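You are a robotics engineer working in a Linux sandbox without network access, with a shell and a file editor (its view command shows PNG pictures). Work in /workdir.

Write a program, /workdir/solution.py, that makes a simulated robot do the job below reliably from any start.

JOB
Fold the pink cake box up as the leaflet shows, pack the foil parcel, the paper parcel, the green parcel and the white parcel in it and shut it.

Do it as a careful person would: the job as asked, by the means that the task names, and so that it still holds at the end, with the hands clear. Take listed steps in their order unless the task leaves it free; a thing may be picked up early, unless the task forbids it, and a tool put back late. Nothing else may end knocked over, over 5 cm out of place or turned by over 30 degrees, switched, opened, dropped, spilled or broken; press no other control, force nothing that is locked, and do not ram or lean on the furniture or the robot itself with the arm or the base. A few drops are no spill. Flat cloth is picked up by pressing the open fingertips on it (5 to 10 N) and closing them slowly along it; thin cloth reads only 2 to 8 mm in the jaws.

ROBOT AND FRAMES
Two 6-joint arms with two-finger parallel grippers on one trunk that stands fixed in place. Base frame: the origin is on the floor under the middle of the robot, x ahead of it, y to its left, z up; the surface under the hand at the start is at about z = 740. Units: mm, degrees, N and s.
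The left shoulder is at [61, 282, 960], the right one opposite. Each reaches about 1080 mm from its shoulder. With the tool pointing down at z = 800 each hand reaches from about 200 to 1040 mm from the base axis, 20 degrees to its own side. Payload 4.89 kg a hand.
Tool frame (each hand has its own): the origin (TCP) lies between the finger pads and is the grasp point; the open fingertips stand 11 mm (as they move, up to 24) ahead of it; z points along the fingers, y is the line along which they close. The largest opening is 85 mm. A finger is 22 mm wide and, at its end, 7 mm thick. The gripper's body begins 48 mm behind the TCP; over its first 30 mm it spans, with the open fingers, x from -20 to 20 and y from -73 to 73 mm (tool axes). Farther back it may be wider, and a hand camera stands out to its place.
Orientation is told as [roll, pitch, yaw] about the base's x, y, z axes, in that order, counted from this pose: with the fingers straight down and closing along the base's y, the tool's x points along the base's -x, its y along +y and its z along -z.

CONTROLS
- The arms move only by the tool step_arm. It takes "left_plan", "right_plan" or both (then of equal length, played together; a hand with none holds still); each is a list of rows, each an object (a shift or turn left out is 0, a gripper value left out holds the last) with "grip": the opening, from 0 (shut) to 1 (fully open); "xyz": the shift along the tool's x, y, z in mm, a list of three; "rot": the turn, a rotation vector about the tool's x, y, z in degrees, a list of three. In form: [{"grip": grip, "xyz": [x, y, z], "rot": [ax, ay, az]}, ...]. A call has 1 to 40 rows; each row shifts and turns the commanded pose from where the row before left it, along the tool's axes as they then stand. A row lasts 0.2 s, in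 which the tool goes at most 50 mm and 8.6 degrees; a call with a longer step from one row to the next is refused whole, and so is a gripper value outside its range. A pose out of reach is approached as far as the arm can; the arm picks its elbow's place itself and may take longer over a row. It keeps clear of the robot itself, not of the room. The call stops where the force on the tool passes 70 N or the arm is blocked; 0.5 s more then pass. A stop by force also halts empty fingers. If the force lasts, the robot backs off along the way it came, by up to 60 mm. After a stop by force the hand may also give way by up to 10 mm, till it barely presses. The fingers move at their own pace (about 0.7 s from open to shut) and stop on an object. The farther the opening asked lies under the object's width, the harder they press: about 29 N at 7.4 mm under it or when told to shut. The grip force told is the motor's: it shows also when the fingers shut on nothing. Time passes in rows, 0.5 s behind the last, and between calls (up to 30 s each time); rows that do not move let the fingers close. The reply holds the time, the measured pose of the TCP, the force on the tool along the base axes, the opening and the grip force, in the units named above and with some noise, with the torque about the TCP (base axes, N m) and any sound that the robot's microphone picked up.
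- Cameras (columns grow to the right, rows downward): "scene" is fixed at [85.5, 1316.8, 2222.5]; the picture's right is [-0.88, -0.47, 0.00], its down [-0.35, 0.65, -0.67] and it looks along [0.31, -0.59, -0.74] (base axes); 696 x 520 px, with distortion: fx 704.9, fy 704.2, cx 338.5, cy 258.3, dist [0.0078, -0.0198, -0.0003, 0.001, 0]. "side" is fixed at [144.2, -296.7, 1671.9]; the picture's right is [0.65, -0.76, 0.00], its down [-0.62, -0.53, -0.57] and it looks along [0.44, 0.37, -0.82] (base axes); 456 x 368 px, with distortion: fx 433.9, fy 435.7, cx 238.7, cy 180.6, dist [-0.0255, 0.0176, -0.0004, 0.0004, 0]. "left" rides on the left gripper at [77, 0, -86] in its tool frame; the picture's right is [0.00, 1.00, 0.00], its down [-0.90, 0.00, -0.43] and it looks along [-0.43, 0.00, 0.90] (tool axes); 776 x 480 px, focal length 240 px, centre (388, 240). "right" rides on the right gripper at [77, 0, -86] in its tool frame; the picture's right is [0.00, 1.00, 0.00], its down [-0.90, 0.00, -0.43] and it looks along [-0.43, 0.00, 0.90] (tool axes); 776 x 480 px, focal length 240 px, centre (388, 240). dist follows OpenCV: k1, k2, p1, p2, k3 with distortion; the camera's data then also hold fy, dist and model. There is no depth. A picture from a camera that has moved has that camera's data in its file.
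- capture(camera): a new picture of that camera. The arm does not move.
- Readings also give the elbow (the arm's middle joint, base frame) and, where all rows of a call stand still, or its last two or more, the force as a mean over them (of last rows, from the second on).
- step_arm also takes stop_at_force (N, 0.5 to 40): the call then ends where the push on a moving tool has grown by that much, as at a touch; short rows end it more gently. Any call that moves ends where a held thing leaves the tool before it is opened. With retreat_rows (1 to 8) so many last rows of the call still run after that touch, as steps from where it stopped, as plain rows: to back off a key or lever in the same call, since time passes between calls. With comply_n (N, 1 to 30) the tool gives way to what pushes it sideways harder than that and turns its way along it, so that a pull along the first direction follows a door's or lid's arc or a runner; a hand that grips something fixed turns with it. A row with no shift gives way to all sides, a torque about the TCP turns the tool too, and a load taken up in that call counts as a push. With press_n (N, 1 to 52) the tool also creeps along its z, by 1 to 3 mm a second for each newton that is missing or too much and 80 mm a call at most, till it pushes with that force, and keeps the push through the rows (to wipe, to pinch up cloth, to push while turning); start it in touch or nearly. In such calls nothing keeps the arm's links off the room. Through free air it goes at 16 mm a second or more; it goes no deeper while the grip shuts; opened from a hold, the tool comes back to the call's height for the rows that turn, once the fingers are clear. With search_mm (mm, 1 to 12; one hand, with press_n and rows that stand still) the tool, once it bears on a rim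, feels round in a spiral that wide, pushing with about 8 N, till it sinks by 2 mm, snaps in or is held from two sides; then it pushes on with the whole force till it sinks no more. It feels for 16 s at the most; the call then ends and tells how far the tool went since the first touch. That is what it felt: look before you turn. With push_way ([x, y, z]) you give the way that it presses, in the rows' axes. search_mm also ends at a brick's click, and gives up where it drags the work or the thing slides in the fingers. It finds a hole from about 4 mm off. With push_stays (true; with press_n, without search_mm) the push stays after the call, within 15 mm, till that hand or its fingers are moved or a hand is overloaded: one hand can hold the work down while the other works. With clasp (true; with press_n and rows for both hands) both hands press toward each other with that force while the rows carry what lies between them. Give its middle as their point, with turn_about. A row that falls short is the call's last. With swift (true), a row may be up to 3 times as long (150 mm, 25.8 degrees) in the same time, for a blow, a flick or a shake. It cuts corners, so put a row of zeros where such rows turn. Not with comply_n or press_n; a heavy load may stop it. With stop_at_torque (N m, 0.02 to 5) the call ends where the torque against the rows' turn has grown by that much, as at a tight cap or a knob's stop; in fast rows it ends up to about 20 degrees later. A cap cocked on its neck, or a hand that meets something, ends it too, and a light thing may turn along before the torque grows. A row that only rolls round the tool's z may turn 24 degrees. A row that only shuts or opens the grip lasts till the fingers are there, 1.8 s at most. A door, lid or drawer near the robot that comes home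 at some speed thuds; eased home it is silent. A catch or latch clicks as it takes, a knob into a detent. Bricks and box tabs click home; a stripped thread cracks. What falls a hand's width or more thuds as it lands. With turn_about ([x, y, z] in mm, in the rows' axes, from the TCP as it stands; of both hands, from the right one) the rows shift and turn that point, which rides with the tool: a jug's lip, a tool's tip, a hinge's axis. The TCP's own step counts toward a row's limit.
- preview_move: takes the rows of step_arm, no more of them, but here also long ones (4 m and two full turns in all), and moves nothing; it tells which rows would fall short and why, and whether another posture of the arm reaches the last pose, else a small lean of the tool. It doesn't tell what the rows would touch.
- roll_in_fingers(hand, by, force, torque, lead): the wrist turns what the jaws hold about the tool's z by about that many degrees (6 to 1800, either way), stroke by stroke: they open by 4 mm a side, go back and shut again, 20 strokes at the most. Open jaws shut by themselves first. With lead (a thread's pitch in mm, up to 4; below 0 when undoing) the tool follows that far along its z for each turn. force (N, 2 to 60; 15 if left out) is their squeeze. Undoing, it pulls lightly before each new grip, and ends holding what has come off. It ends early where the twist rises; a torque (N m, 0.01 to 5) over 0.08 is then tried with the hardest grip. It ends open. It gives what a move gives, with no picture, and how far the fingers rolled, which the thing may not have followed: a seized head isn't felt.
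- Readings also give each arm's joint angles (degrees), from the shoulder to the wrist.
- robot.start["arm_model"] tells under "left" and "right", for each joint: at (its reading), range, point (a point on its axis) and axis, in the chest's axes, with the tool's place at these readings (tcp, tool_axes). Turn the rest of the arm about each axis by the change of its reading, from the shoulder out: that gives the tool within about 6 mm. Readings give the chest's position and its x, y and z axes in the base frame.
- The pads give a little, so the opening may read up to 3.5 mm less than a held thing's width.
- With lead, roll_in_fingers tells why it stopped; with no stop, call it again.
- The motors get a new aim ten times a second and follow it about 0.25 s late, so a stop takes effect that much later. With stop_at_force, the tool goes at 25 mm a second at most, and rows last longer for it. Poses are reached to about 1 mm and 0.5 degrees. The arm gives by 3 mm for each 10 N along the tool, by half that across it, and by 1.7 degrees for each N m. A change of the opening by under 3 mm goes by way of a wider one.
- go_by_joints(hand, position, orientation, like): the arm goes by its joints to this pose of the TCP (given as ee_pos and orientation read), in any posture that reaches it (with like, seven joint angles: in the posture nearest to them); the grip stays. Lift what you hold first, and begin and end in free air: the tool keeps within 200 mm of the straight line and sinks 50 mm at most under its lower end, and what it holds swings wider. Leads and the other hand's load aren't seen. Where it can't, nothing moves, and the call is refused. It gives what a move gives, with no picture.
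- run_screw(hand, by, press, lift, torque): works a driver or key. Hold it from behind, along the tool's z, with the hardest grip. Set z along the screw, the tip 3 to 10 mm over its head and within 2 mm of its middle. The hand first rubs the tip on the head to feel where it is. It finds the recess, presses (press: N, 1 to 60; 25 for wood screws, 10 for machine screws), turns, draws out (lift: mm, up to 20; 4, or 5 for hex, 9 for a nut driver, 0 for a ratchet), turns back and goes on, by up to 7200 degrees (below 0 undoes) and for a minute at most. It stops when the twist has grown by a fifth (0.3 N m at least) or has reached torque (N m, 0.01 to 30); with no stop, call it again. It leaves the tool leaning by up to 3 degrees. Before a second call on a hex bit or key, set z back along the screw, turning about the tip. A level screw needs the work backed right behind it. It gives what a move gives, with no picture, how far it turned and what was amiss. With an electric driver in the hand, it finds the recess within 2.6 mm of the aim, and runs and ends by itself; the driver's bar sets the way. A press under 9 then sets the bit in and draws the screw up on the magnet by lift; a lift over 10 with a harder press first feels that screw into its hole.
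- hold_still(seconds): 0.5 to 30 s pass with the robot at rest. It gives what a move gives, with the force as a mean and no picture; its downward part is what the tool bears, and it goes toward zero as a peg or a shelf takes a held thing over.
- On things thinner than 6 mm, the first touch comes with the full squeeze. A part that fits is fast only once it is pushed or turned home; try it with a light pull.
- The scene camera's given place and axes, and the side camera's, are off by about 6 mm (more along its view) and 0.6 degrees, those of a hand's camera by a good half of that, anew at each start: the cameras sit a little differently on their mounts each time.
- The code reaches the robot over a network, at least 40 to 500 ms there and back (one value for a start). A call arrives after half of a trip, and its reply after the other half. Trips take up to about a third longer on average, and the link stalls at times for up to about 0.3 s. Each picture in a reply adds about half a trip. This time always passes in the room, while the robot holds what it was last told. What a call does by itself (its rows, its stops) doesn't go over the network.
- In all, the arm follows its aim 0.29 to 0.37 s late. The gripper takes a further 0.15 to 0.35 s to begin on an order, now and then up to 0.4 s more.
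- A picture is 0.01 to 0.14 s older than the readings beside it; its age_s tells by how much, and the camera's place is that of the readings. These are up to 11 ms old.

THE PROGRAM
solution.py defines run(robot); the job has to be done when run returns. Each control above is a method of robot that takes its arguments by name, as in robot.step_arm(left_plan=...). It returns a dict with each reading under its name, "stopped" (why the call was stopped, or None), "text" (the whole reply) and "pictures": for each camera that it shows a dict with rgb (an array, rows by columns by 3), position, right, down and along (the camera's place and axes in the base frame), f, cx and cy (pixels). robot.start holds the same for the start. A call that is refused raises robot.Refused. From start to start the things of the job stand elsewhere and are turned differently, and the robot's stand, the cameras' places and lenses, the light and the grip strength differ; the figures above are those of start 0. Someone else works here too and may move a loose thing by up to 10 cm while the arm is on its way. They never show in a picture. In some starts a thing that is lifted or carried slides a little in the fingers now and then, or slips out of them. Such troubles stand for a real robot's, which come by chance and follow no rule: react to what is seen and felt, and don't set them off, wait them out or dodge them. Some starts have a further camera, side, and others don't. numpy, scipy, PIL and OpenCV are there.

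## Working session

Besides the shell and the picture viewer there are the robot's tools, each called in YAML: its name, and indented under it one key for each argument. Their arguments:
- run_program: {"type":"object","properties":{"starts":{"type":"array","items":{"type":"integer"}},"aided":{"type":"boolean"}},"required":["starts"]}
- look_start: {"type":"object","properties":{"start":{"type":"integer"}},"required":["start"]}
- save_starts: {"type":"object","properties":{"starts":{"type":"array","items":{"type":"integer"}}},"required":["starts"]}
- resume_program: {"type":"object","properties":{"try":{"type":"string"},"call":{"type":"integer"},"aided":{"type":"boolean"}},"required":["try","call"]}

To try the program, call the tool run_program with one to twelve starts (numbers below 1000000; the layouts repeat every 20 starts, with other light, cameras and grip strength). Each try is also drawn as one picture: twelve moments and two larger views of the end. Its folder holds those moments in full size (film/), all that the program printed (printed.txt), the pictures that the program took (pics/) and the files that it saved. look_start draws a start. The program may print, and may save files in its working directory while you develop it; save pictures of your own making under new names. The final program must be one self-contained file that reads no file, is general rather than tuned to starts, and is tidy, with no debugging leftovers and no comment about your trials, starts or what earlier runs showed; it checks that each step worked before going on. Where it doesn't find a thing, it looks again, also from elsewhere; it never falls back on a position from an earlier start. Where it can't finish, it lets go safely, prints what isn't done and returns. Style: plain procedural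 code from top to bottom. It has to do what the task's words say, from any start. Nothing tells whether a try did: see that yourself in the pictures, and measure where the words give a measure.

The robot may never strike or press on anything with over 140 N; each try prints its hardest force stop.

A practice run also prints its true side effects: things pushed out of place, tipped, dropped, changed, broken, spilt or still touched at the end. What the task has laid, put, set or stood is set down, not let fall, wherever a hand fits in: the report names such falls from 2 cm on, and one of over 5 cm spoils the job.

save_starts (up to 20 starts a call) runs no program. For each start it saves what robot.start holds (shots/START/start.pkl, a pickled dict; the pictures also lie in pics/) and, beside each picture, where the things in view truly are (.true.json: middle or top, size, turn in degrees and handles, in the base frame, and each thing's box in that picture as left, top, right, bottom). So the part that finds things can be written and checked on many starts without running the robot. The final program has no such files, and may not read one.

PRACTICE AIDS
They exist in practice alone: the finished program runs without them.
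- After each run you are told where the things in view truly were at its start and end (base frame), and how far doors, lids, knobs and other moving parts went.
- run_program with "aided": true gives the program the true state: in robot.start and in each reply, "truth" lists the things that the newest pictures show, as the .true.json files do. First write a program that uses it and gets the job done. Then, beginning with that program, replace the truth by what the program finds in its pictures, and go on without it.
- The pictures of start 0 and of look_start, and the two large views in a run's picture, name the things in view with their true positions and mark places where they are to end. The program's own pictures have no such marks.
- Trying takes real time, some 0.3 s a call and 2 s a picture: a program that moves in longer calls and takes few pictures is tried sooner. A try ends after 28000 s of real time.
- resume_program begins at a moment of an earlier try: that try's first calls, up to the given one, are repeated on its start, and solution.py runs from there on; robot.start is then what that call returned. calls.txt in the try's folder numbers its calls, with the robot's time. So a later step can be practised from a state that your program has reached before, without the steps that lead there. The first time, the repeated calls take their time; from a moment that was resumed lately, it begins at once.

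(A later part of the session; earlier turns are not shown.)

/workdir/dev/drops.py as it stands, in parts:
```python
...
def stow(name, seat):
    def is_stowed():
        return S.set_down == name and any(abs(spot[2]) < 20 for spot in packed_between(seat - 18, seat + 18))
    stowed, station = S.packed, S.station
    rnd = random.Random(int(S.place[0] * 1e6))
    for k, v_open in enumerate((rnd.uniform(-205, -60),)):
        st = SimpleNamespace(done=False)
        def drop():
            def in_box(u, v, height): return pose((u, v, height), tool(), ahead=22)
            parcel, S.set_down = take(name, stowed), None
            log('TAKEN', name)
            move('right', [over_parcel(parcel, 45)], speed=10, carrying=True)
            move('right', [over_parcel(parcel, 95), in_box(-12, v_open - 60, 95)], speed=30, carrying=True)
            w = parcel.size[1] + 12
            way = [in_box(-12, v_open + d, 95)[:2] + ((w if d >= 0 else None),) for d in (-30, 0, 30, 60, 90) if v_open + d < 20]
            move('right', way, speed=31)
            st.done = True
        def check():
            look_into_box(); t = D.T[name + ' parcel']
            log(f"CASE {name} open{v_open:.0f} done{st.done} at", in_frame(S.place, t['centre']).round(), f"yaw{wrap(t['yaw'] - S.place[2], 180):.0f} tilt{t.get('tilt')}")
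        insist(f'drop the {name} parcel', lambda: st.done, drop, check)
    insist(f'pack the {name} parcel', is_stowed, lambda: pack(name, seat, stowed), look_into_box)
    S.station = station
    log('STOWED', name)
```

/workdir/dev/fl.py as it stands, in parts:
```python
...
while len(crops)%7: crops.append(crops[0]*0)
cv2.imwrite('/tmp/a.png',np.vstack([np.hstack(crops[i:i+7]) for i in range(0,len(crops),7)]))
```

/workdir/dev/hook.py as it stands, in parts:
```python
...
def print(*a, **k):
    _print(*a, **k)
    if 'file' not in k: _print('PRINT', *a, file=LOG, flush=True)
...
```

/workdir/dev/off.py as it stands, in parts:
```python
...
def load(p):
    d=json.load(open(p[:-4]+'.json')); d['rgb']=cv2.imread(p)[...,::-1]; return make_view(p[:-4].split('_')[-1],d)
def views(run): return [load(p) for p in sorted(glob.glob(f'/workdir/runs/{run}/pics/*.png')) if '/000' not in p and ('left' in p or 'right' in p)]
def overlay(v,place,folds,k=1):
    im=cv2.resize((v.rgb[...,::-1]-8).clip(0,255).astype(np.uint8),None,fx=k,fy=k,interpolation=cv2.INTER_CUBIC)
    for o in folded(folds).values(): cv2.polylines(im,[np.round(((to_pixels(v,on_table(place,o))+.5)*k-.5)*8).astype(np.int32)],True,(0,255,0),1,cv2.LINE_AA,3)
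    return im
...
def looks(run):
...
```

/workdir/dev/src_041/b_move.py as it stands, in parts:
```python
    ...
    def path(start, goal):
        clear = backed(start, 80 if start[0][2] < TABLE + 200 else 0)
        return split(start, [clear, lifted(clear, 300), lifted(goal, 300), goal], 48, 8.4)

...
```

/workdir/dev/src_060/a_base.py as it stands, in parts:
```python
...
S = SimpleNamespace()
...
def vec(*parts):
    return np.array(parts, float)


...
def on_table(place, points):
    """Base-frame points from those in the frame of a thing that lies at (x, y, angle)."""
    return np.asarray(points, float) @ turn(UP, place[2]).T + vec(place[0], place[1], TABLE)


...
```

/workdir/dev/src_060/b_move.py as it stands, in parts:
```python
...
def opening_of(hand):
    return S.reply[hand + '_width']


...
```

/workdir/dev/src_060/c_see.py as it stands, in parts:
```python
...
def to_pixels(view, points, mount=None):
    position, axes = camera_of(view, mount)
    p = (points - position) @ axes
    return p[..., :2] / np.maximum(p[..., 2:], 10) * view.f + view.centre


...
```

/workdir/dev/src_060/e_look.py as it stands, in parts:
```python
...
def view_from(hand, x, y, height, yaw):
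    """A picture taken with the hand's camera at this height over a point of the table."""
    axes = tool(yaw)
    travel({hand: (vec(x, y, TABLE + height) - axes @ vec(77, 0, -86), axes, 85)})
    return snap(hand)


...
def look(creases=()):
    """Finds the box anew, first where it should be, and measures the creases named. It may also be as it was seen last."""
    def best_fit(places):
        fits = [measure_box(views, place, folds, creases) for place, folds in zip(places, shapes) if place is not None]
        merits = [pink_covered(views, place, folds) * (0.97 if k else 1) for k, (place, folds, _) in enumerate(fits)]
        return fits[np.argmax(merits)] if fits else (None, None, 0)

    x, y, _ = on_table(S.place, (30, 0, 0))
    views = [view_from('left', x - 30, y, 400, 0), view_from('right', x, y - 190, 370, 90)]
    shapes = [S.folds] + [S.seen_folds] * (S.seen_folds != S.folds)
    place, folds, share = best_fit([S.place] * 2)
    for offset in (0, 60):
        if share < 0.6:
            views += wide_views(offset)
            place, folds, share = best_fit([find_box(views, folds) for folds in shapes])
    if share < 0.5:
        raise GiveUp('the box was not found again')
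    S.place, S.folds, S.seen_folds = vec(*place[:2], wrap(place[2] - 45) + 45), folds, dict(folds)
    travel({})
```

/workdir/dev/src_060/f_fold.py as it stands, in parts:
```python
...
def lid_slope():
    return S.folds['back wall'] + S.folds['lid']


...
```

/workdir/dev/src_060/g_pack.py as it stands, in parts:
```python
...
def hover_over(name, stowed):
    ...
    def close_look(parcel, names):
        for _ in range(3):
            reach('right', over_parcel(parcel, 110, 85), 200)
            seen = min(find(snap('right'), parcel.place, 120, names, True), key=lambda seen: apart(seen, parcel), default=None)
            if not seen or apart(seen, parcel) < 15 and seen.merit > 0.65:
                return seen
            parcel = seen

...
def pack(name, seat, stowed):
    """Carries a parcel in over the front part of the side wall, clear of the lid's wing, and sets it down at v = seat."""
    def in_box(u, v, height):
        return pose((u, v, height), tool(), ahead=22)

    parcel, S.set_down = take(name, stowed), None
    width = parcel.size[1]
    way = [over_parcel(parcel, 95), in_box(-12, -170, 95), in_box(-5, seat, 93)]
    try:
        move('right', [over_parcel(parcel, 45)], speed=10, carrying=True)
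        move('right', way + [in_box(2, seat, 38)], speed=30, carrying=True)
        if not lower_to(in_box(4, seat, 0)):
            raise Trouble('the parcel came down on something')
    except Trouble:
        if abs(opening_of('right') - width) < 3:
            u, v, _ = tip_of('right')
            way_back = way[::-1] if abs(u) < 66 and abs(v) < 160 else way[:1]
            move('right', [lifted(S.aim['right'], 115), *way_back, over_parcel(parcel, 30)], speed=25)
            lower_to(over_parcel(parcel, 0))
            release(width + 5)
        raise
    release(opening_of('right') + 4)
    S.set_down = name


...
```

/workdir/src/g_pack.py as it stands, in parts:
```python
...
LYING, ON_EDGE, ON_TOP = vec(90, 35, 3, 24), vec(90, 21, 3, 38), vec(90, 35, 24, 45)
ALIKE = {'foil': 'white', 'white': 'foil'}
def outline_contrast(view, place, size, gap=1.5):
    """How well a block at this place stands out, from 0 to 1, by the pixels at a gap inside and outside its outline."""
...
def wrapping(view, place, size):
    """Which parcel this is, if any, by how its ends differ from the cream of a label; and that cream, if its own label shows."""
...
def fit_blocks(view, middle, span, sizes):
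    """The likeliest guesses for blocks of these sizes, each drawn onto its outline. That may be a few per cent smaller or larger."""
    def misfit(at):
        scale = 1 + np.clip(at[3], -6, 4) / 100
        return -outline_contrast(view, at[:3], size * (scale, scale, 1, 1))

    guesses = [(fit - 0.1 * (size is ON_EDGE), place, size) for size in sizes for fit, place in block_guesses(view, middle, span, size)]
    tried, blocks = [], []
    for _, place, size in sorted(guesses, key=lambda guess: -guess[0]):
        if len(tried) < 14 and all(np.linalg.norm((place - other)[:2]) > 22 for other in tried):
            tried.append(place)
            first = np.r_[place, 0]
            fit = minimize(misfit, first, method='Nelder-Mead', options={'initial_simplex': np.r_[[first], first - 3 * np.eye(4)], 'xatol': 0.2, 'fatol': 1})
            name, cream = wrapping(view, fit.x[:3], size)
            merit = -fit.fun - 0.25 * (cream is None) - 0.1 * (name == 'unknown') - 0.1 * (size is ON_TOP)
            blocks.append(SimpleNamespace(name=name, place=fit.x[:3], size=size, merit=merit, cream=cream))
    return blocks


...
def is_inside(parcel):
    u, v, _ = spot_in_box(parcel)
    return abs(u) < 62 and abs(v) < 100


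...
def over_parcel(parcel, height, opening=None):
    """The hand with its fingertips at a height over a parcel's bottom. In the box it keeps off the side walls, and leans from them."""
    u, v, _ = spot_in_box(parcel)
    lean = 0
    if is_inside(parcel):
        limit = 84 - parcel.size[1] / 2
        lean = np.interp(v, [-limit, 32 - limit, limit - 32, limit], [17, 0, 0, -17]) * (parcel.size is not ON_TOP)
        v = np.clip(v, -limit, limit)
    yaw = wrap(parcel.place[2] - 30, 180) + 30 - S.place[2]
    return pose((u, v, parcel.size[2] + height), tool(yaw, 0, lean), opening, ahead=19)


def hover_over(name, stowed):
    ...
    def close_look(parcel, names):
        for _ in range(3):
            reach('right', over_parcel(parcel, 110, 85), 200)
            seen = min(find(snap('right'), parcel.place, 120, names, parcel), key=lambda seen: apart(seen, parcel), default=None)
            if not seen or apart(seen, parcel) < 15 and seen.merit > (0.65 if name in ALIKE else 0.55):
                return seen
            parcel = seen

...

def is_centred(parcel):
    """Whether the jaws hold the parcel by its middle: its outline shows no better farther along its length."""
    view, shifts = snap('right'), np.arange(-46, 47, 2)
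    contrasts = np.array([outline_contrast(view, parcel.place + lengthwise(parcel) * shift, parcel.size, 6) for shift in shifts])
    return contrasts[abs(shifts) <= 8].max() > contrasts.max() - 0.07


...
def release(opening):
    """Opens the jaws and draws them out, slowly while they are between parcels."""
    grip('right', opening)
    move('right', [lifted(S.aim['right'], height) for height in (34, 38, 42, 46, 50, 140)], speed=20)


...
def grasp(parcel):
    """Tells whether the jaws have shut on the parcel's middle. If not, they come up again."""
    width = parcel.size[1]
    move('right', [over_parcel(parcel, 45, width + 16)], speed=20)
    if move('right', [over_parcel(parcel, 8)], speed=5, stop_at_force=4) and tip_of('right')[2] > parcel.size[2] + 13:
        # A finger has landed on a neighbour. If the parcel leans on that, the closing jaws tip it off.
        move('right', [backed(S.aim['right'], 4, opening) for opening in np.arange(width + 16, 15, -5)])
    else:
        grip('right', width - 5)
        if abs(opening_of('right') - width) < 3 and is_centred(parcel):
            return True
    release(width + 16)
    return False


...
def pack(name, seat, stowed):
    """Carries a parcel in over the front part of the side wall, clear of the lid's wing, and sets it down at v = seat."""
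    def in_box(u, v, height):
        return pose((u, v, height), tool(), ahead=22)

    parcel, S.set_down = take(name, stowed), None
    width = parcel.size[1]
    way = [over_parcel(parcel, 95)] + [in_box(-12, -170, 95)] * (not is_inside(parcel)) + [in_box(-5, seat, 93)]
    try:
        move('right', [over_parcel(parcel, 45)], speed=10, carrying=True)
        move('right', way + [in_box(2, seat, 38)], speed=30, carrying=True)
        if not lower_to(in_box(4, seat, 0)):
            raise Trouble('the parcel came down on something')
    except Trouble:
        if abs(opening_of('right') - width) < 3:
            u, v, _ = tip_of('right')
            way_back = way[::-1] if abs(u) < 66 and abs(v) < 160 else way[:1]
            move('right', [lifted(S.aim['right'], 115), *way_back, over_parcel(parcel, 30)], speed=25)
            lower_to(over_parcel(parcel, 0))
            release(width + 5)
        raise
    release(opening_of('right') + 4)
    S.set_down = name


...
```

```bash
cd /workdir; grep -A150 "CASE paper open-68" runs/063_start174/log.txt | grep -E "p\[|PRINT|STOWED|TOUCH" | cut -c1-160 | head -40; echo; grep -A330 "CASE foil" runs/063_start178/log.txt | grep -E "f\[|PRINT|STOWED" | cut -c1-160 | head -30
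```

```text
415 r[-11 -66  51] F[0 2 2] w51.3 TOUCH 
429 r[-12 -66  51] F[2 1 2] w51.5 TOUCH 
458 r[-12 -65  10] F[0 0 4] w39.2 LID=-32 p[-12 -64  12]2
PRINT While trying to pack the paper parcel: the fingers did not get round the parcel
471 l[-19  73  42] F[-1  0  0] w6.6 g27 f[-4  2 13]-2 p[-22 -92  13]-0 box[467 162 741  10]
486 r[-12 -59  13] F[0 0 0] w51.5 TOUCH 
500 r[-13 -59  13] F[1 1 1] w51.1 TOUCH 
515 r[-12 -56   9] F[0 0 0] w38.7 p[-13 -55  12]2
PRINT While trying to pack the paper parcel: the fingers did not get round the parcel
545 r[-13 -56  13] F[0 1 0] w51.1 TOUCH 
573 r[-13 -54  13] F[0 1 0] w51.3 TOUCH 
576 r[-13 -53  46] F[ 0  0 -1] w37.7 p[-13 -53  47]0
577 r[  2 -35  39] F[-1  1 -1] w37.7 p[  2 -35  40]0
578 r[  4 -35  15] F[ 1 -1  1] w37.7 TOUCH p[  3 -34  15]0
STOWED paper
591 r[4 1 7] F[0 0 0] w77.2 f[ 2 72 12]1 p[  3 -70  12]-1

PRINT While trying to pack the foil parcel: the fingers did not get round the parcel
419 r[-15 -66  50] F[0 1 2] w51.0 TOUCH f[-14 -71  12]-7
PRINT While trying to pack the foil parcel: the fingers did not get round the parcel
PRINT While trying to pack the foil parcel: the fingers did not get round the parcel
524 r[-12 -58  12] F[-1  1  3] w37.7 f[-12 -57  12]-7
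526 r[-13 -58  44] F[ 0  0 -1] w37.6 f[-13 -58  44]-8
527 r[ 2 35 38] F[1 0 0] w37.6 f[ 3 36 38]-0
528 r[ 4 35 15] F[ 0  0 -1] w37.3 TOUCH f[ 4 35 15]-0
STOWED foil
591 r[-12 -63  11] F[0 0 0] w51.1 TOUCH f[ 4 33 12]0
PRINT While trying to pack the paper parcel: the fingers did not get round the parcel
PRINT While trying to pack the paper parcel: the fingers did not get round the parcel
677 l[-14 103  42] F[ 0  1 -1] w7.0 g30 f[ 5 32 12]-1 box[469 137 741  13]
678 l[ -7 129  42] F[-5  1 12] w7.0 g30 f[ 7 57 12]-4 p[-14 -37  13]-2 box[464 161 741  10]
```

```bash
cd /workdir; cat > dev/lidm.py <<'EOF'
exec(open('/workdir/dev/off.py').read())
import os
for run in sorted(glob.glob('/workdir/runs/04[4-9]_*')+glob.glob('/workdir/runs/05[0-9]_*')+glob.glob('/workdir/runs/063_*')):
    if not os.path.exists(run+'/looks.pkl'): continue
    f=open(run+'/looks.pkl','rb'); out=[]
    while True:
        try: l=pickle.load(f)
        except EOFError: break
        if l['name']=='look' and l['before'][1]['lid']>60:
            F=l['after'][1]; T=l['T']
            out.append(f"[BW{F['back wall']:.0f} L{F['lid']:.0f} F{F['flap']:.0f} true L{T.get('lid',{}).get('now',-1):.0f}]")
    if out: print(os.path.basename(run),*out)
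EOF
python3 dev/lidm.py
```

```text
044_start10 [BW90 L90 F90 true L91]
044_start21 [BW91 L90 F90 true L91]
044_start25 [BW91 L57 F28 true L57] [BW91 L57 F27 true L57] [BW91 L58 F29 true L57] [BW91 L58 F31 true L58]
044_start26 [BW90 L90 F90 true L91]
044_start27 [BW90 L90 F90 true L91]
044_start31 [BW90 L90 F90 true L91]
044_start33 [BW90 L90 F90 true L91]
044_start35 [BW90 L90 F90 true L91]
044_start36 [BW90 L90 F90 true L91]
044_start39 [BW91 L90 F90 true L91]
045_start24 [BW90 L90 F90 true L91]
045_start25 [BW90 L90 F90 true L91]
045_start33 [BW90 L90 F90 true L91]
045_start40 [BW87 L88 F90 true L91]
045_start42 [BW90 L90 F90 true L91]
045_start49 [BW90 L90 F90 true L91]
045_start52 [BW91 L90 F90 true L91]
045_start54 [BW91 L90 F90 true L91]
045_start57 [BW90 L90 F90 true L91]
045_start58 [BW90 L90 F90 true L91]
050_start1037 [BW88 L86 F90 true L91]
050_start23 [BW90 L90 F90 true L91]
050_start48 [BW90 L90 F90 true L91]
050_start66 [BW90 L90 F90 true L91]
050_start67 [BW90 L90 F90 true L91]
050_start70 [BW90 L90 F90 true L91]
050_start71 [BW89 L90 F90 true L91]
050_start73 [BW90 L90 F90 true L91]
050_start75 [BW90 L90 F90 true L91]
050_start76 [BW90 L90 F90 true L91]
050_start79 [BW90 L90 F90 true L91]
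063_start100 [BW90 L90 F90 true L91]
063_start101 [BW90 L90 F90 true L91]
063_start102 [BW90 L90 F90 true L91]
063_start104 [BW90 L90 F90 true L91]
063_start105 [BW89 L90 F90 true L91]
063_start107 [BW90 L90 F90 true L91]
063_start174 [BW90 L81 F91 true L91] [BW90 L83 F84 true L91] [BW90 L84 F84 true L91] [BW90 L83 F87 true L91] [BW90 L84 F83 true L91] [BW90 L84 F87 true L91]
```

```bash
cd /workdir; cat > dev/fl2.py <<'EOF'
exec(open('/workdir/dev/off.py').read())
import os
crops=[]
for run in sorted(glob.glob('/workdir/runs/06[23]_*')):
    run=os.path.basename(run); seen=set()
    for l in looks(run):
        if l['name']!='parcels': continue
        for nm in ('paper','green','white'):
            t=l['T'].get(nm+' parcel')
            if not t or t.get('tilt',0)<60: continue
            mid,span=l['args']; c=np.array(t['centre']); d=np.linalg.norm(c[:2]-np.array(mid[:2]))
            if d>(20 if span==120 else span*0.9): continue
            key=(nm,span,tuple((c/30).round()))
            if key in seen: continue
            seen.add(key); S.mount=l['mount']; v=load(l['files'][0])
            B=fit_blocks(v,mid,span,[LYING,ON_EDGE])
            m=sorted([b for b in B if np.linalg.norm(b.place[:2]-c[:2])<12],key=lambda b:-b.merit)
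            size=LYING if t['tilt']>150 else ON_EDGE; pl=vec(*c[:2],t['yaw'])
            print(run[:3],run[9:],l['call'],span,nm,'tilt',t['tilt'],'d%.0f'%d,[(b.name,'E' if b.size is ON_EDGE else 'L',float(round(b.merit,2)),b.cream is not None) for b in m],'true: %.2f'%outline_contrast(v,pl,size),wrapping(v,pl,size)[0])
            x,y=to_pixels(v,c).astype(int); im=cv2.imread(l['files'][0]); im=cv2.copyMakeBorder(im,100,100,100,100,cv2.BORDER_CONSTANT); r=80 if span==120 else 60
            cr=cv2.resize(im[y+100-r:y+100+r,x+100-r:x+100+r],(130,130),interpolation=cv2.INTER_CUBIC); cv2.putText(cr,f"{run[2]}/{run[9:]}/{l['call']}",(2,12),0,0.45,(0,255,255)); crops.append(cr)
while len(crops)%10: crops.append(crops[0]*0)
cv2.imwrite('/tmp/a.png',np.vstack([np.hstack(crops[i:i+10]) for i in range(0,len(crops),10)]))
EOF
time python3 dev/fl2.py
```

```text
062 101 486 110 paper tilt 180 d30 [('paper', 'L', 0.62, False)] true: 0.78 paper
062 101 498 110 paper tilt 180 d30 [('paper', 'L', 0.63, False)] true: 0.82 paper
062 101 500 270 paper tilt 180 d27 [('paper', 'L', 0.65, False)] true: 0.87 paper
062 101 502 120 paper tilt 180 d0 [('paper', 'L', 0.64, False)] true: 0.82 paper
062 102 548 110 paper tilt 180 d64 [('paper', 'L', 0.65, False)] true: 0.65 paper
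062 102 560 110 paper tilt 180 d63 [('paper', 'L', 0.65, False)] true: 0.71 paper
062 102 562 270 paper tilt 180 d54 [('paper', 'L', 0.57, False)] true: 0.76 paper
062 102 564 120 paper tilt 180 d2 [('paper', 'L', 0.56, False)] true: 0.65 paper
062 103 492 110 paper tilt 180 d52 [('paper', 'L', 0.66, False)] true: 0.78 paper
062 103 504 110 paper tilt 180 d51 [('paper', 'L', 0.64, False)] true: 0.78 paper
062 103 506 270 paper tilt 180 d44 [('paper', 'L', 0.65, False)] true: 0.89 paper
062 103 508 120 paper tilt 180 d1 [('paper', 'L', 0.61, False)] true: 0.68 paper
062 104 670 270 paper tilt 180 d216 [('paper', 'L', 0.7, False)] true: 0.71 paper
062 104 672 120 paper tilt 180 d3 [('paper', 'L', 0.7, False)] true: 0.92 paper
062 104 712 110 paper tilt 180 d35 [('paper', 'L', 0.62, False)] true: 0.76 paper
062 104 724 110 paper tilt 180 d34 [('paper', 'L', 0.66, False)] true: 0.84 paper
062 104 736 110 paper tilt 180 d69 [('paper', 'L', 0.63, False)] true: 0.68 paper
062 104 773 270 paper tilt 180 d57 [('paper', 'L', 0.61, False)] true: 0.83 paper
062 105 485 110 paper tilt 90 d85 [('paper', 'L', 0.62, False)] true: 0.70 paper
062 105 487 270 paper tilt 90 d73 [(None, 'L', 0.64, False)] true: 0.73 paper
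062 105 514 110 paper tilt 90 d84 [('paper', 'L', 0.62, False)] true: 0.66 paper
062 105 516 270 paper tilt 90 d72 [(None, 'L', 0.67, False)] true: 0.80 paper
062 112 479 120 paper tilt 180 d2 [('paper', 'L', 0.66, False)] true: 0.73 paper
062 112 504 270 paper tilt 180 d171 [('paper', 'L', 0.59, False)] true: 0.57 paper
062 112 541 270 paper tilt 180 d218 [('paper', 'L', 0.52, False)] true: 0.80 paper
062 112 543 120 paper tilt 180 d5 [('paper', 'L', 0.67, False)] true: 0.75 paper
062 174 565 110 paper tilt 180 d48 [('paper', 'L', 0.61, False)] true: 0.74 paper
062 174 567 270 paper tilt 180 d41 [('paper', 'L', 0.61, False)] true: 0.84 paper
062 174 569 120 paper tilt 180 d1 [('paper', 'L', 0.61, False)] true: 0.73 paper
063 100 382 110 paper tilt 180 d48 [('paper', 'L', 0.57, False)] true: 0.73 paper
063 100 384 270 paper tilt 180 d46 [('paper', 'L', 0.64, False)] true: 0.88 paper
063 100 386 120 paper tilt 180 d0 [('paper', 'L', 0.57, False)] true: 0.80 paper
063 100 415 110 paper tilt 180 d70 [('paper', 'L', 0.62, False)] true: 0.78 paper
063 100 537 110 paper tilt 180 d69 [('paper', 'L', 0.59, False)] true: 0.69 paper
063 101 559 270 white tilt 180 d209 [('white', 'L', 0.67, False)] true: 0.81 white
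063 101 561 120 white tilt 180 d4 [('white', 'L', 0.72, False)] true: 0.54 white
063 101 595 110 white tilt 180 d17 [('white', 'L', 0.74, False)] true: 0.76 white
063 104 549 270 white tilt 180 d209 [('white', 'L', 0.73, False)] true: 0.73 white
063 104 551 120 white tilt 180 d3 [('white', 'L', 0.72, False)] true: 0.62 white
063 104 583 110 white tilt 180 d17 [('white', 'L', 0.75, False)] true: 0.87 white
063 105 457 270 green tilt 180 d231 [('green', 'L', 0.65, False)] true: 0.65 green
063 105 459 120 green tilt 180 d3 [('green', 'L', 0.65, False)] true: 0.61 green
063 105 491 110 green tilt 180 d10 [('green', 'L', 0.59, False)] true: 0.63 green
063 105 503 110 green tilt 180 d10 [('green', 'L', 0.6, False)] true: 0.64 green
063 105 515 110 green tilt 180 d36 [('green', 'L', 0.67, False)] true: 0.67 green
063 106 387 270 paper tilt 90 d195 [('paper', 'L', 0.52, False)] true: 0.81 paper
063 106 389 120 paper tilt 90 d2 [('paper', 'E', 0.67, False)] true: 0.84 paper
063 106 423 110 paper tilt 90 d35 [('paper', 'E', 0.64, False)] true: 0.80 paper
063 106 435 110 paper tilt 90 d36 [('paper', 'E', 0.59, False)] true: 0.61 paper
063 106 447 110 paper tilt 90 d61 [] true: 0.77 paper
063 106 468 270 paper tilt 90 d48 [] true: 0.50 unknown
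063 106 470 120 paper tilt 90 d17 [('unknown', 'L', 0.57, True), (None, 'L', 0.1, False)] true: 0.40 unknown
063 107 420 270 paper tilt 90 d210 [('paper', 'L', 0.47, False)] true: 0.74 paper
063 107 424 120 paper tilt 90 d2 [(None, 'L', 0.58, False)] true: 0.87 paper
063 107 496 110 paper tilt 90 d36 [('paper', 'E', 0.63, False)] true: 0.83 paper
063 107 508 110 paper tilt 90 d35 [('paper', 'E', 0.66, False)] true: 0.84 paper
063 107 520 110 paper tilt 90 d61 [('paper', 'L', 0.36, False)] true: 0.88 paper
063 107 584 110 paper tilt 90 d62 [(None, 'L', 0.46, False)] true: 0.80 paper
063 110 480 110 green tilt 90 d74 [('green', 'E', 0.66, False)] true: 0.33 green
063 110 486 270 green tilt 90 d59 [(None, 'L', 0.51, False)] true: 0.96 green
063 110 505 120 green tilt 90 d1 [(None, 'L', 0.26, False)] true: 0.34 green
063 112 414 270 paper tilt 180 d205 [('paper', 'L', 0.68, False)] true: 0.89 paper
063 112 416 120 paper tilt 180 d2 [('paper', 'L', 0.67, False)] true: 0.79 paper
063 112 448 110 paper tilt 180 d35 [('paper', 'L', 0.48, False)] true: 0.66 paper
063 112 454 270 paper tilt 180 d22 [('paper', 'L', 0.49, False)] true: 0.72 paper
real	0m34.112s
user	0m35.389s
sys	0m0.577s
```

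```bash
cd /workdir; diff -r src dev/src_060 | grep -c '^[<>]'
```

```text
82
```

View /tmp/a.png

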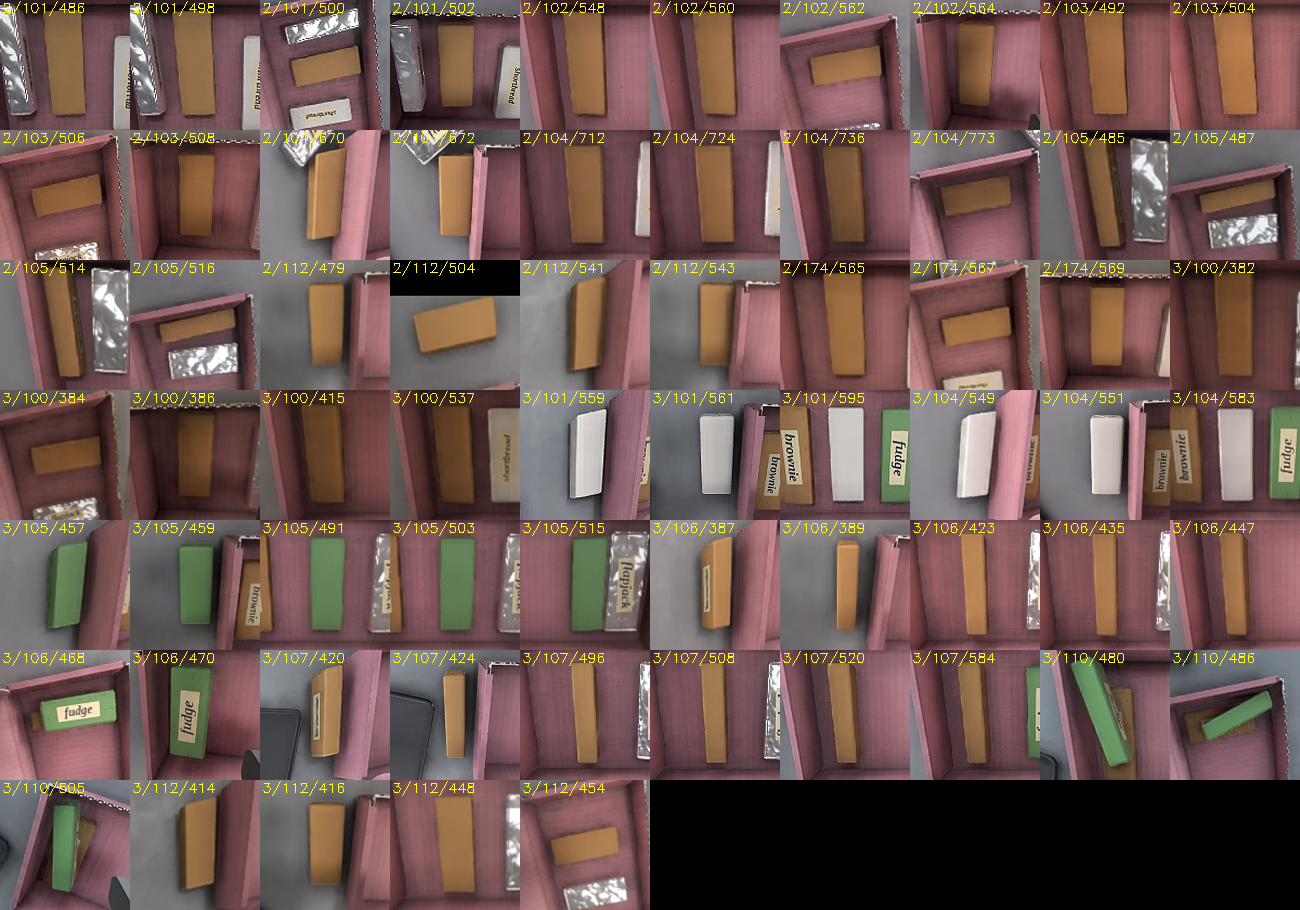

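```bash
cd /workdir; python3 - <<'EOF'
p='src/g_pack.py'; s=open(p).read()
def rep(a,b):
    global s
    assert s.count(a)==1,a
    s=s.replace(a,b)
rep("merit = -fit.fun - 0.25 * (cream is None) - 0.1","merit = -fit.fun - (0.15 if name in ('paper', 'green') else 0.25) * (cream is None) - 0.1")
rep("seen.merit > (0.65 if name in ALIKE else 0.55)","seen.merit > 0.65")
rep("limit = 84 - parcel.size[1] / 2","limit = 82.5 - parcel.size[1] / 2")
rep("        v = np.clip(v, -limit, limit)\n","        v = np.clip(v, -limit, limit) + lean * height / 140\n")
rep('''def is_centred(parcel):''','''def holds(parcel):
    return -3 < opening_of('right') - parcel.size[1] < 5


def is_centred(parcel):''')
rep("if abs(opening_of('right') - width) < 3 and is_centred(parcel):","if holds(parcel) and is_centred(parcel):")
rep("        if abs(opening_of('right') - width) < 3:\n","        if holds(parcel):\n")
rep("way = [over_parcel(parcel, 95)] + [in_box(-12, -170, 95)] * (not is_inside(parcel)) + [in_box(-5, seat, 93)]","way = [over_parcel(parcel, 95), in_box(-12, -170, 95), in_box(-5, seat, 93)]")
rep("    width = parcel.size[1]\n    way =","    way =")
rep("            release(width + 5)\n","            release(parcel.size[1] + 7)\n")
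open(p,'w').write(s)
EOF
grep -n "way = \[" dev/src_060/g_pack.py src/g_pack.py
(python3 dev/evalp.py n2 0 > /tmp/e0 2>&1 &) ; python3 - <<'EOF'
exec(open('/workdir/dev/off.py').read())
ims=[]
for run in ('063_start174','063_start100'):
    l=[l for l in looks(run) if l['name']=='look' and l['before'][1]['lid']>60][0]
    S.mount=l['mount']; print(l['mount'], l['after'][0], l['place'])
    row=[]
    for f in l['files'][:2]:
        v=load(f); im=overlay(v,*l['after'],k=3); x,y=(to_pixels(v,on_table(l['after'][0],(0,0,40)))*3).astype(int)
        im=cv2.copyMakeBorder(im,300,300,300,300,cv2.BORDER_CONSTANT); row.append(im[y+300-220:y+300+220,x+300-300:x+300+300])
    ims.append(np.hstack(row))
cv2.imwrite('/tmp/a.png',np.vstack(ims))
EOF
```

```text
dev/src_060/g_pack.py:238:    way = [over_parcel(parcel, 95), in_box(-12, -170, 95), in_box(-5, seat, 93)]
src/g_pack.py:274:    way = [over_parcel(parcel, 95), in_box(-12, -170, 95), in_box(-5, seat, 93)]
{'left': array([-0.1 ,  1.85, -4.41, -0.35,  0.19, -0.1 ]), 'right': array([ 1.18, -1.88, -2.11, -0.1 , -0.18, -0.23])} [457.92 156.66  10.89] [456.15 159.99  10.66]
{'left': array([ 2.46, -1.88,  0.54,  0.04,  0.12,  0.29]), 'right': array([-0.6 ,  2.99,  5.18, -0.05, -0.06, -0.15])} [473.33 157.27  10.56] [471.96 160.02  10.41]
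```

View /tmp/a.png

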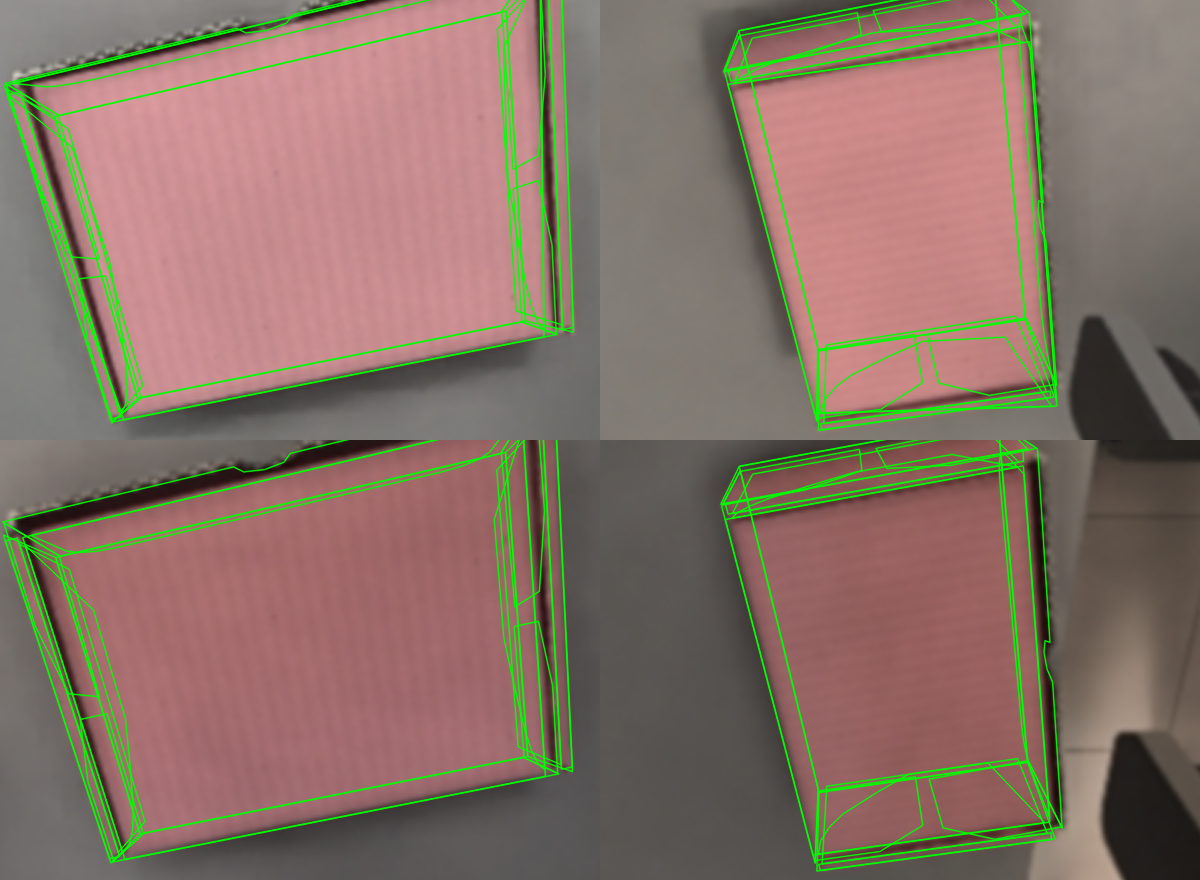

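```bash
cd /workdir; python3 - <<'EOF'
p='src/e_look.py'; s=open(p).read()
a="""view_from('right', x, y - 190, 370, 90)]
"""
assert s.count(a)==1
s=s.replace(a,a+"""    if lid_slope() > 160:
        # Only from low at the side does a lid that is ajar look unlike a shut one.
        views.append(view_from('right', x - 45, y - 195, 270, 0))
""")
open(p,'w').write(s)
s=open('dev/drops.py').read()
s=s.replace("enumerate((rnd.uniform(-205, -60),))","enumerate((rnd.uniform(-80, -62),) * (name in ('foil', 'paper')))")
open('dev/drops2.py','w').write(s)
EOF
python3 dev/evalp.py n2 1; cat /tmp/e0; ls /tmp/ev_*
```

```text
165.77767658233643
172.2886278629303
/tmp/ev_n2_0.pkl
/tmp/ev_n2_1.pkl
/tmp/ev_old_0.pkl
/tmp/ev_old_1.pkl
/tmp/ev_sc_0.pkl
/tmp/ev_sc_1.pkl
```

```bash
cd /workdir; python3 dev/evals.py sc,n2 close,box | cut -c1-170
```

```text
== sc
('box', 'edge') 4 ok 2 exact 2 err 3.1 4.8 merit 0.73
('box', 'flip') 31 ok 27 exact 27 err 1.5 2.5 merit 0.84
('box', 'up') 88 ok 88 exact 87 err 1.4 2.9 merit 0.94
('close', 'edge') 7 ok 6 exact 6 err 2.7 8.1 merit 0.75
('close', 'flip') 11 ok 6 exact 6 err 1.4 2.4 merit 0.83
('close', 'lean') 9 ok 9 exact 9 err 3.3 6.3 merit 0.84
('close', 'table') 43 ok 42 exact 41 err 1.2 2.4 merit 0.91
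('close', 'top') 1 ok 1 exact 1 err 0.9 0.9 merit 0.86
('close', 'up') 63 ok 63 exact 63 err 1.1 2.2 merit 1.00
('far', 'edge') 21 ok 19 exact 19 err 3.4 5.1 merit 0.67
('far', 'flip') 15 ok 14 exact 14 err 1.9 4.3 merit 0.75
('far', 'lean') 13 ok 11 exact 11 err 3.2 6.2 merit 0.92
('far', 'table') 48 ok 45 exact 45 err 3.4 6.1 merit 0.81
('far', 'top') 1 ok 1 exact 1 err 6.4 6.4 merit 0.96
('far', 'up') 336 ok 327 exact 324 err 1.2 2.4 merit 1.00
fp Counter({'close': 28, 'far': 11}) >0.65 Counter({'close': 8, 'far': 2})
== n2
('box', 'edge') 4 ok 2 exact 2 err 3.1 4.8 merit 0.78
('box', 'flip') 31 ok 27 exact 27 err 1.5 2.5 merit 0.84
('box', 'up') 88 ok 88 exact 87 err 1.4 2.9 merit 0.94
('close', 'edge') 7 ok 6 exact 6 err 2.7 8.1 merit 0.85
('close', 'flip') 11 ok 10 exact 10 err 1.4 2.4 merit 0.83
('close', 'lean') 9 ok 9 exact 9 err 3.3 6.3 merit 0.84
('close', 'table') 43 ok 42 exact 41 err 1.2 2.4 merit 0.91
('close', 'top') 1 ok 1 exact 1 err 0.9 0.9 merit 0.86
('close', 'up') 63 ok 63 exact 63 err 1.1 2.2 merit 1.00
('far', 'edge') 21 ok 20 exact 20 err 3.3 5.1 merit 0.72
('far', 'flip') 15 ok 14 exact 14 err 1.9 4.3 merit 0.78
('far', 'lean') 13 ok 11 exact 11 err 3.2 6.2 merit 0.92
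('far', 'table') 48 ok 45 exact 45 err 3.4 6.1 merit 0.81
('far', 'top') 1 ok 1 exact 1 err 6.4 6.4 merit 0.96
('far', 'up') 336 ok 327 exact 324 err 1.2 2.4 merit 1.00
fp Counter({'close': 28, 'far': 12}) >0.65 Counter({'close': 8, 'far': 2})
('box', 'edge', 'foil', '062/101', 433, [])
('box', 'edge', 'foil', '062/101', 486, [])
('box', 'flip', 'foil', '062/105', 418, ('unknown', 'L', np.float64(0.73)))
('box', 'flip', 'foil', '062/105', 447, ('unknown', 'L', np.float64(0.73)))
('box', 'flip', 'foil', '062/105', 466, ('unknown', 'L', np.float64(0.76)))
('box', 'flip', 'foil', '062/105', 514, ('unknown', 'L', np.float64(0.8)))
('box', 'up', 'white', '062/104', 755, ('foil', 'L', np.float64(0.98)))
('close', 'edge', 'foil', '062/174', 498, ('unknown', 'L', np.float64(0.72)))
('close', 'flip', 'foil', '062/105', 422, ('unknown', 'L', np.float64(0.83)))
('close', 'table', 'green', '062/100', 586, ('green', 'L', np.float64(0.64)))
('close', 'table', 'white', '062/104', 559, ('foil', 'L', np.float64(0.95)))
FP ('close', '050/61', 327, 'green', array([ 642., -139.,   94.]), 'T', np.float64(0.63))
FP ('close', '062/101', 325, 'green', array([ 642., -138.,   94.]), 'T', np.float64(0.62))
FP ('close', '062/102', 533, 'foil', array([553., -82., 122.]), 'T', np.float64(0.66))
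FP ('close', '062/107', 489, 'paper', array([ 580., -107.,   -4.]), 'T', np.float64(0.68))
FP ('close', '062/110', 378, 'green', array([566., -83., 172.]), 'T', np.float64(0.68))
FP ('close', '062/110', 435, 'paper', array([ 582., -129.,  173.]), 'T', np.float64(0.64))
FP ('close', '059/67', 15, 'foil', array([ 547., -209.,  178.]), 'E', np.float64(0.75))
FP ('close', '062/102', 494, 'green', array([ 503., -117.,  123.]), 'T', np.float64(0.64))
FP ('close', '062/103', 462, 'foil', array([469.,  70.,  11.]), 'L', np.float64(0.68))
FP ('close', '062/104', 489, 'paper', array([ 590., -174.,   37.]), 'T', np.float64(0.64))
FP ('close', '062/106', 367, 'paper', array([ 654., -151.,  131.]), 'T', np.float64(0.61))
FP ('close', '062/106', 547, 'foil', array([486.,  32.,  10.]), 'L', np.float64(0.64))
FP ('close', '062/107', 516, 'paper', array([ 579., -107.,   -4.]), 'T', np.float64(0.69))
FP ('close', '062/110', 342, 'paper', array([ 582., -129.,  173.]), 'T', np.float64(0.67))
FP ('close', '062/110', 529, 'paper', array([ 581., -129.,  173.]), 'T', np.float64(0.66))
```

```bash
cd /workdir; ./mk && cat dev/drops2.py >> solution.py; python3 -c "import ast;ast.parse(open('/workdir/solution.py').read())"; cp -r src dev/src_064
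```

```text
(no output)
```

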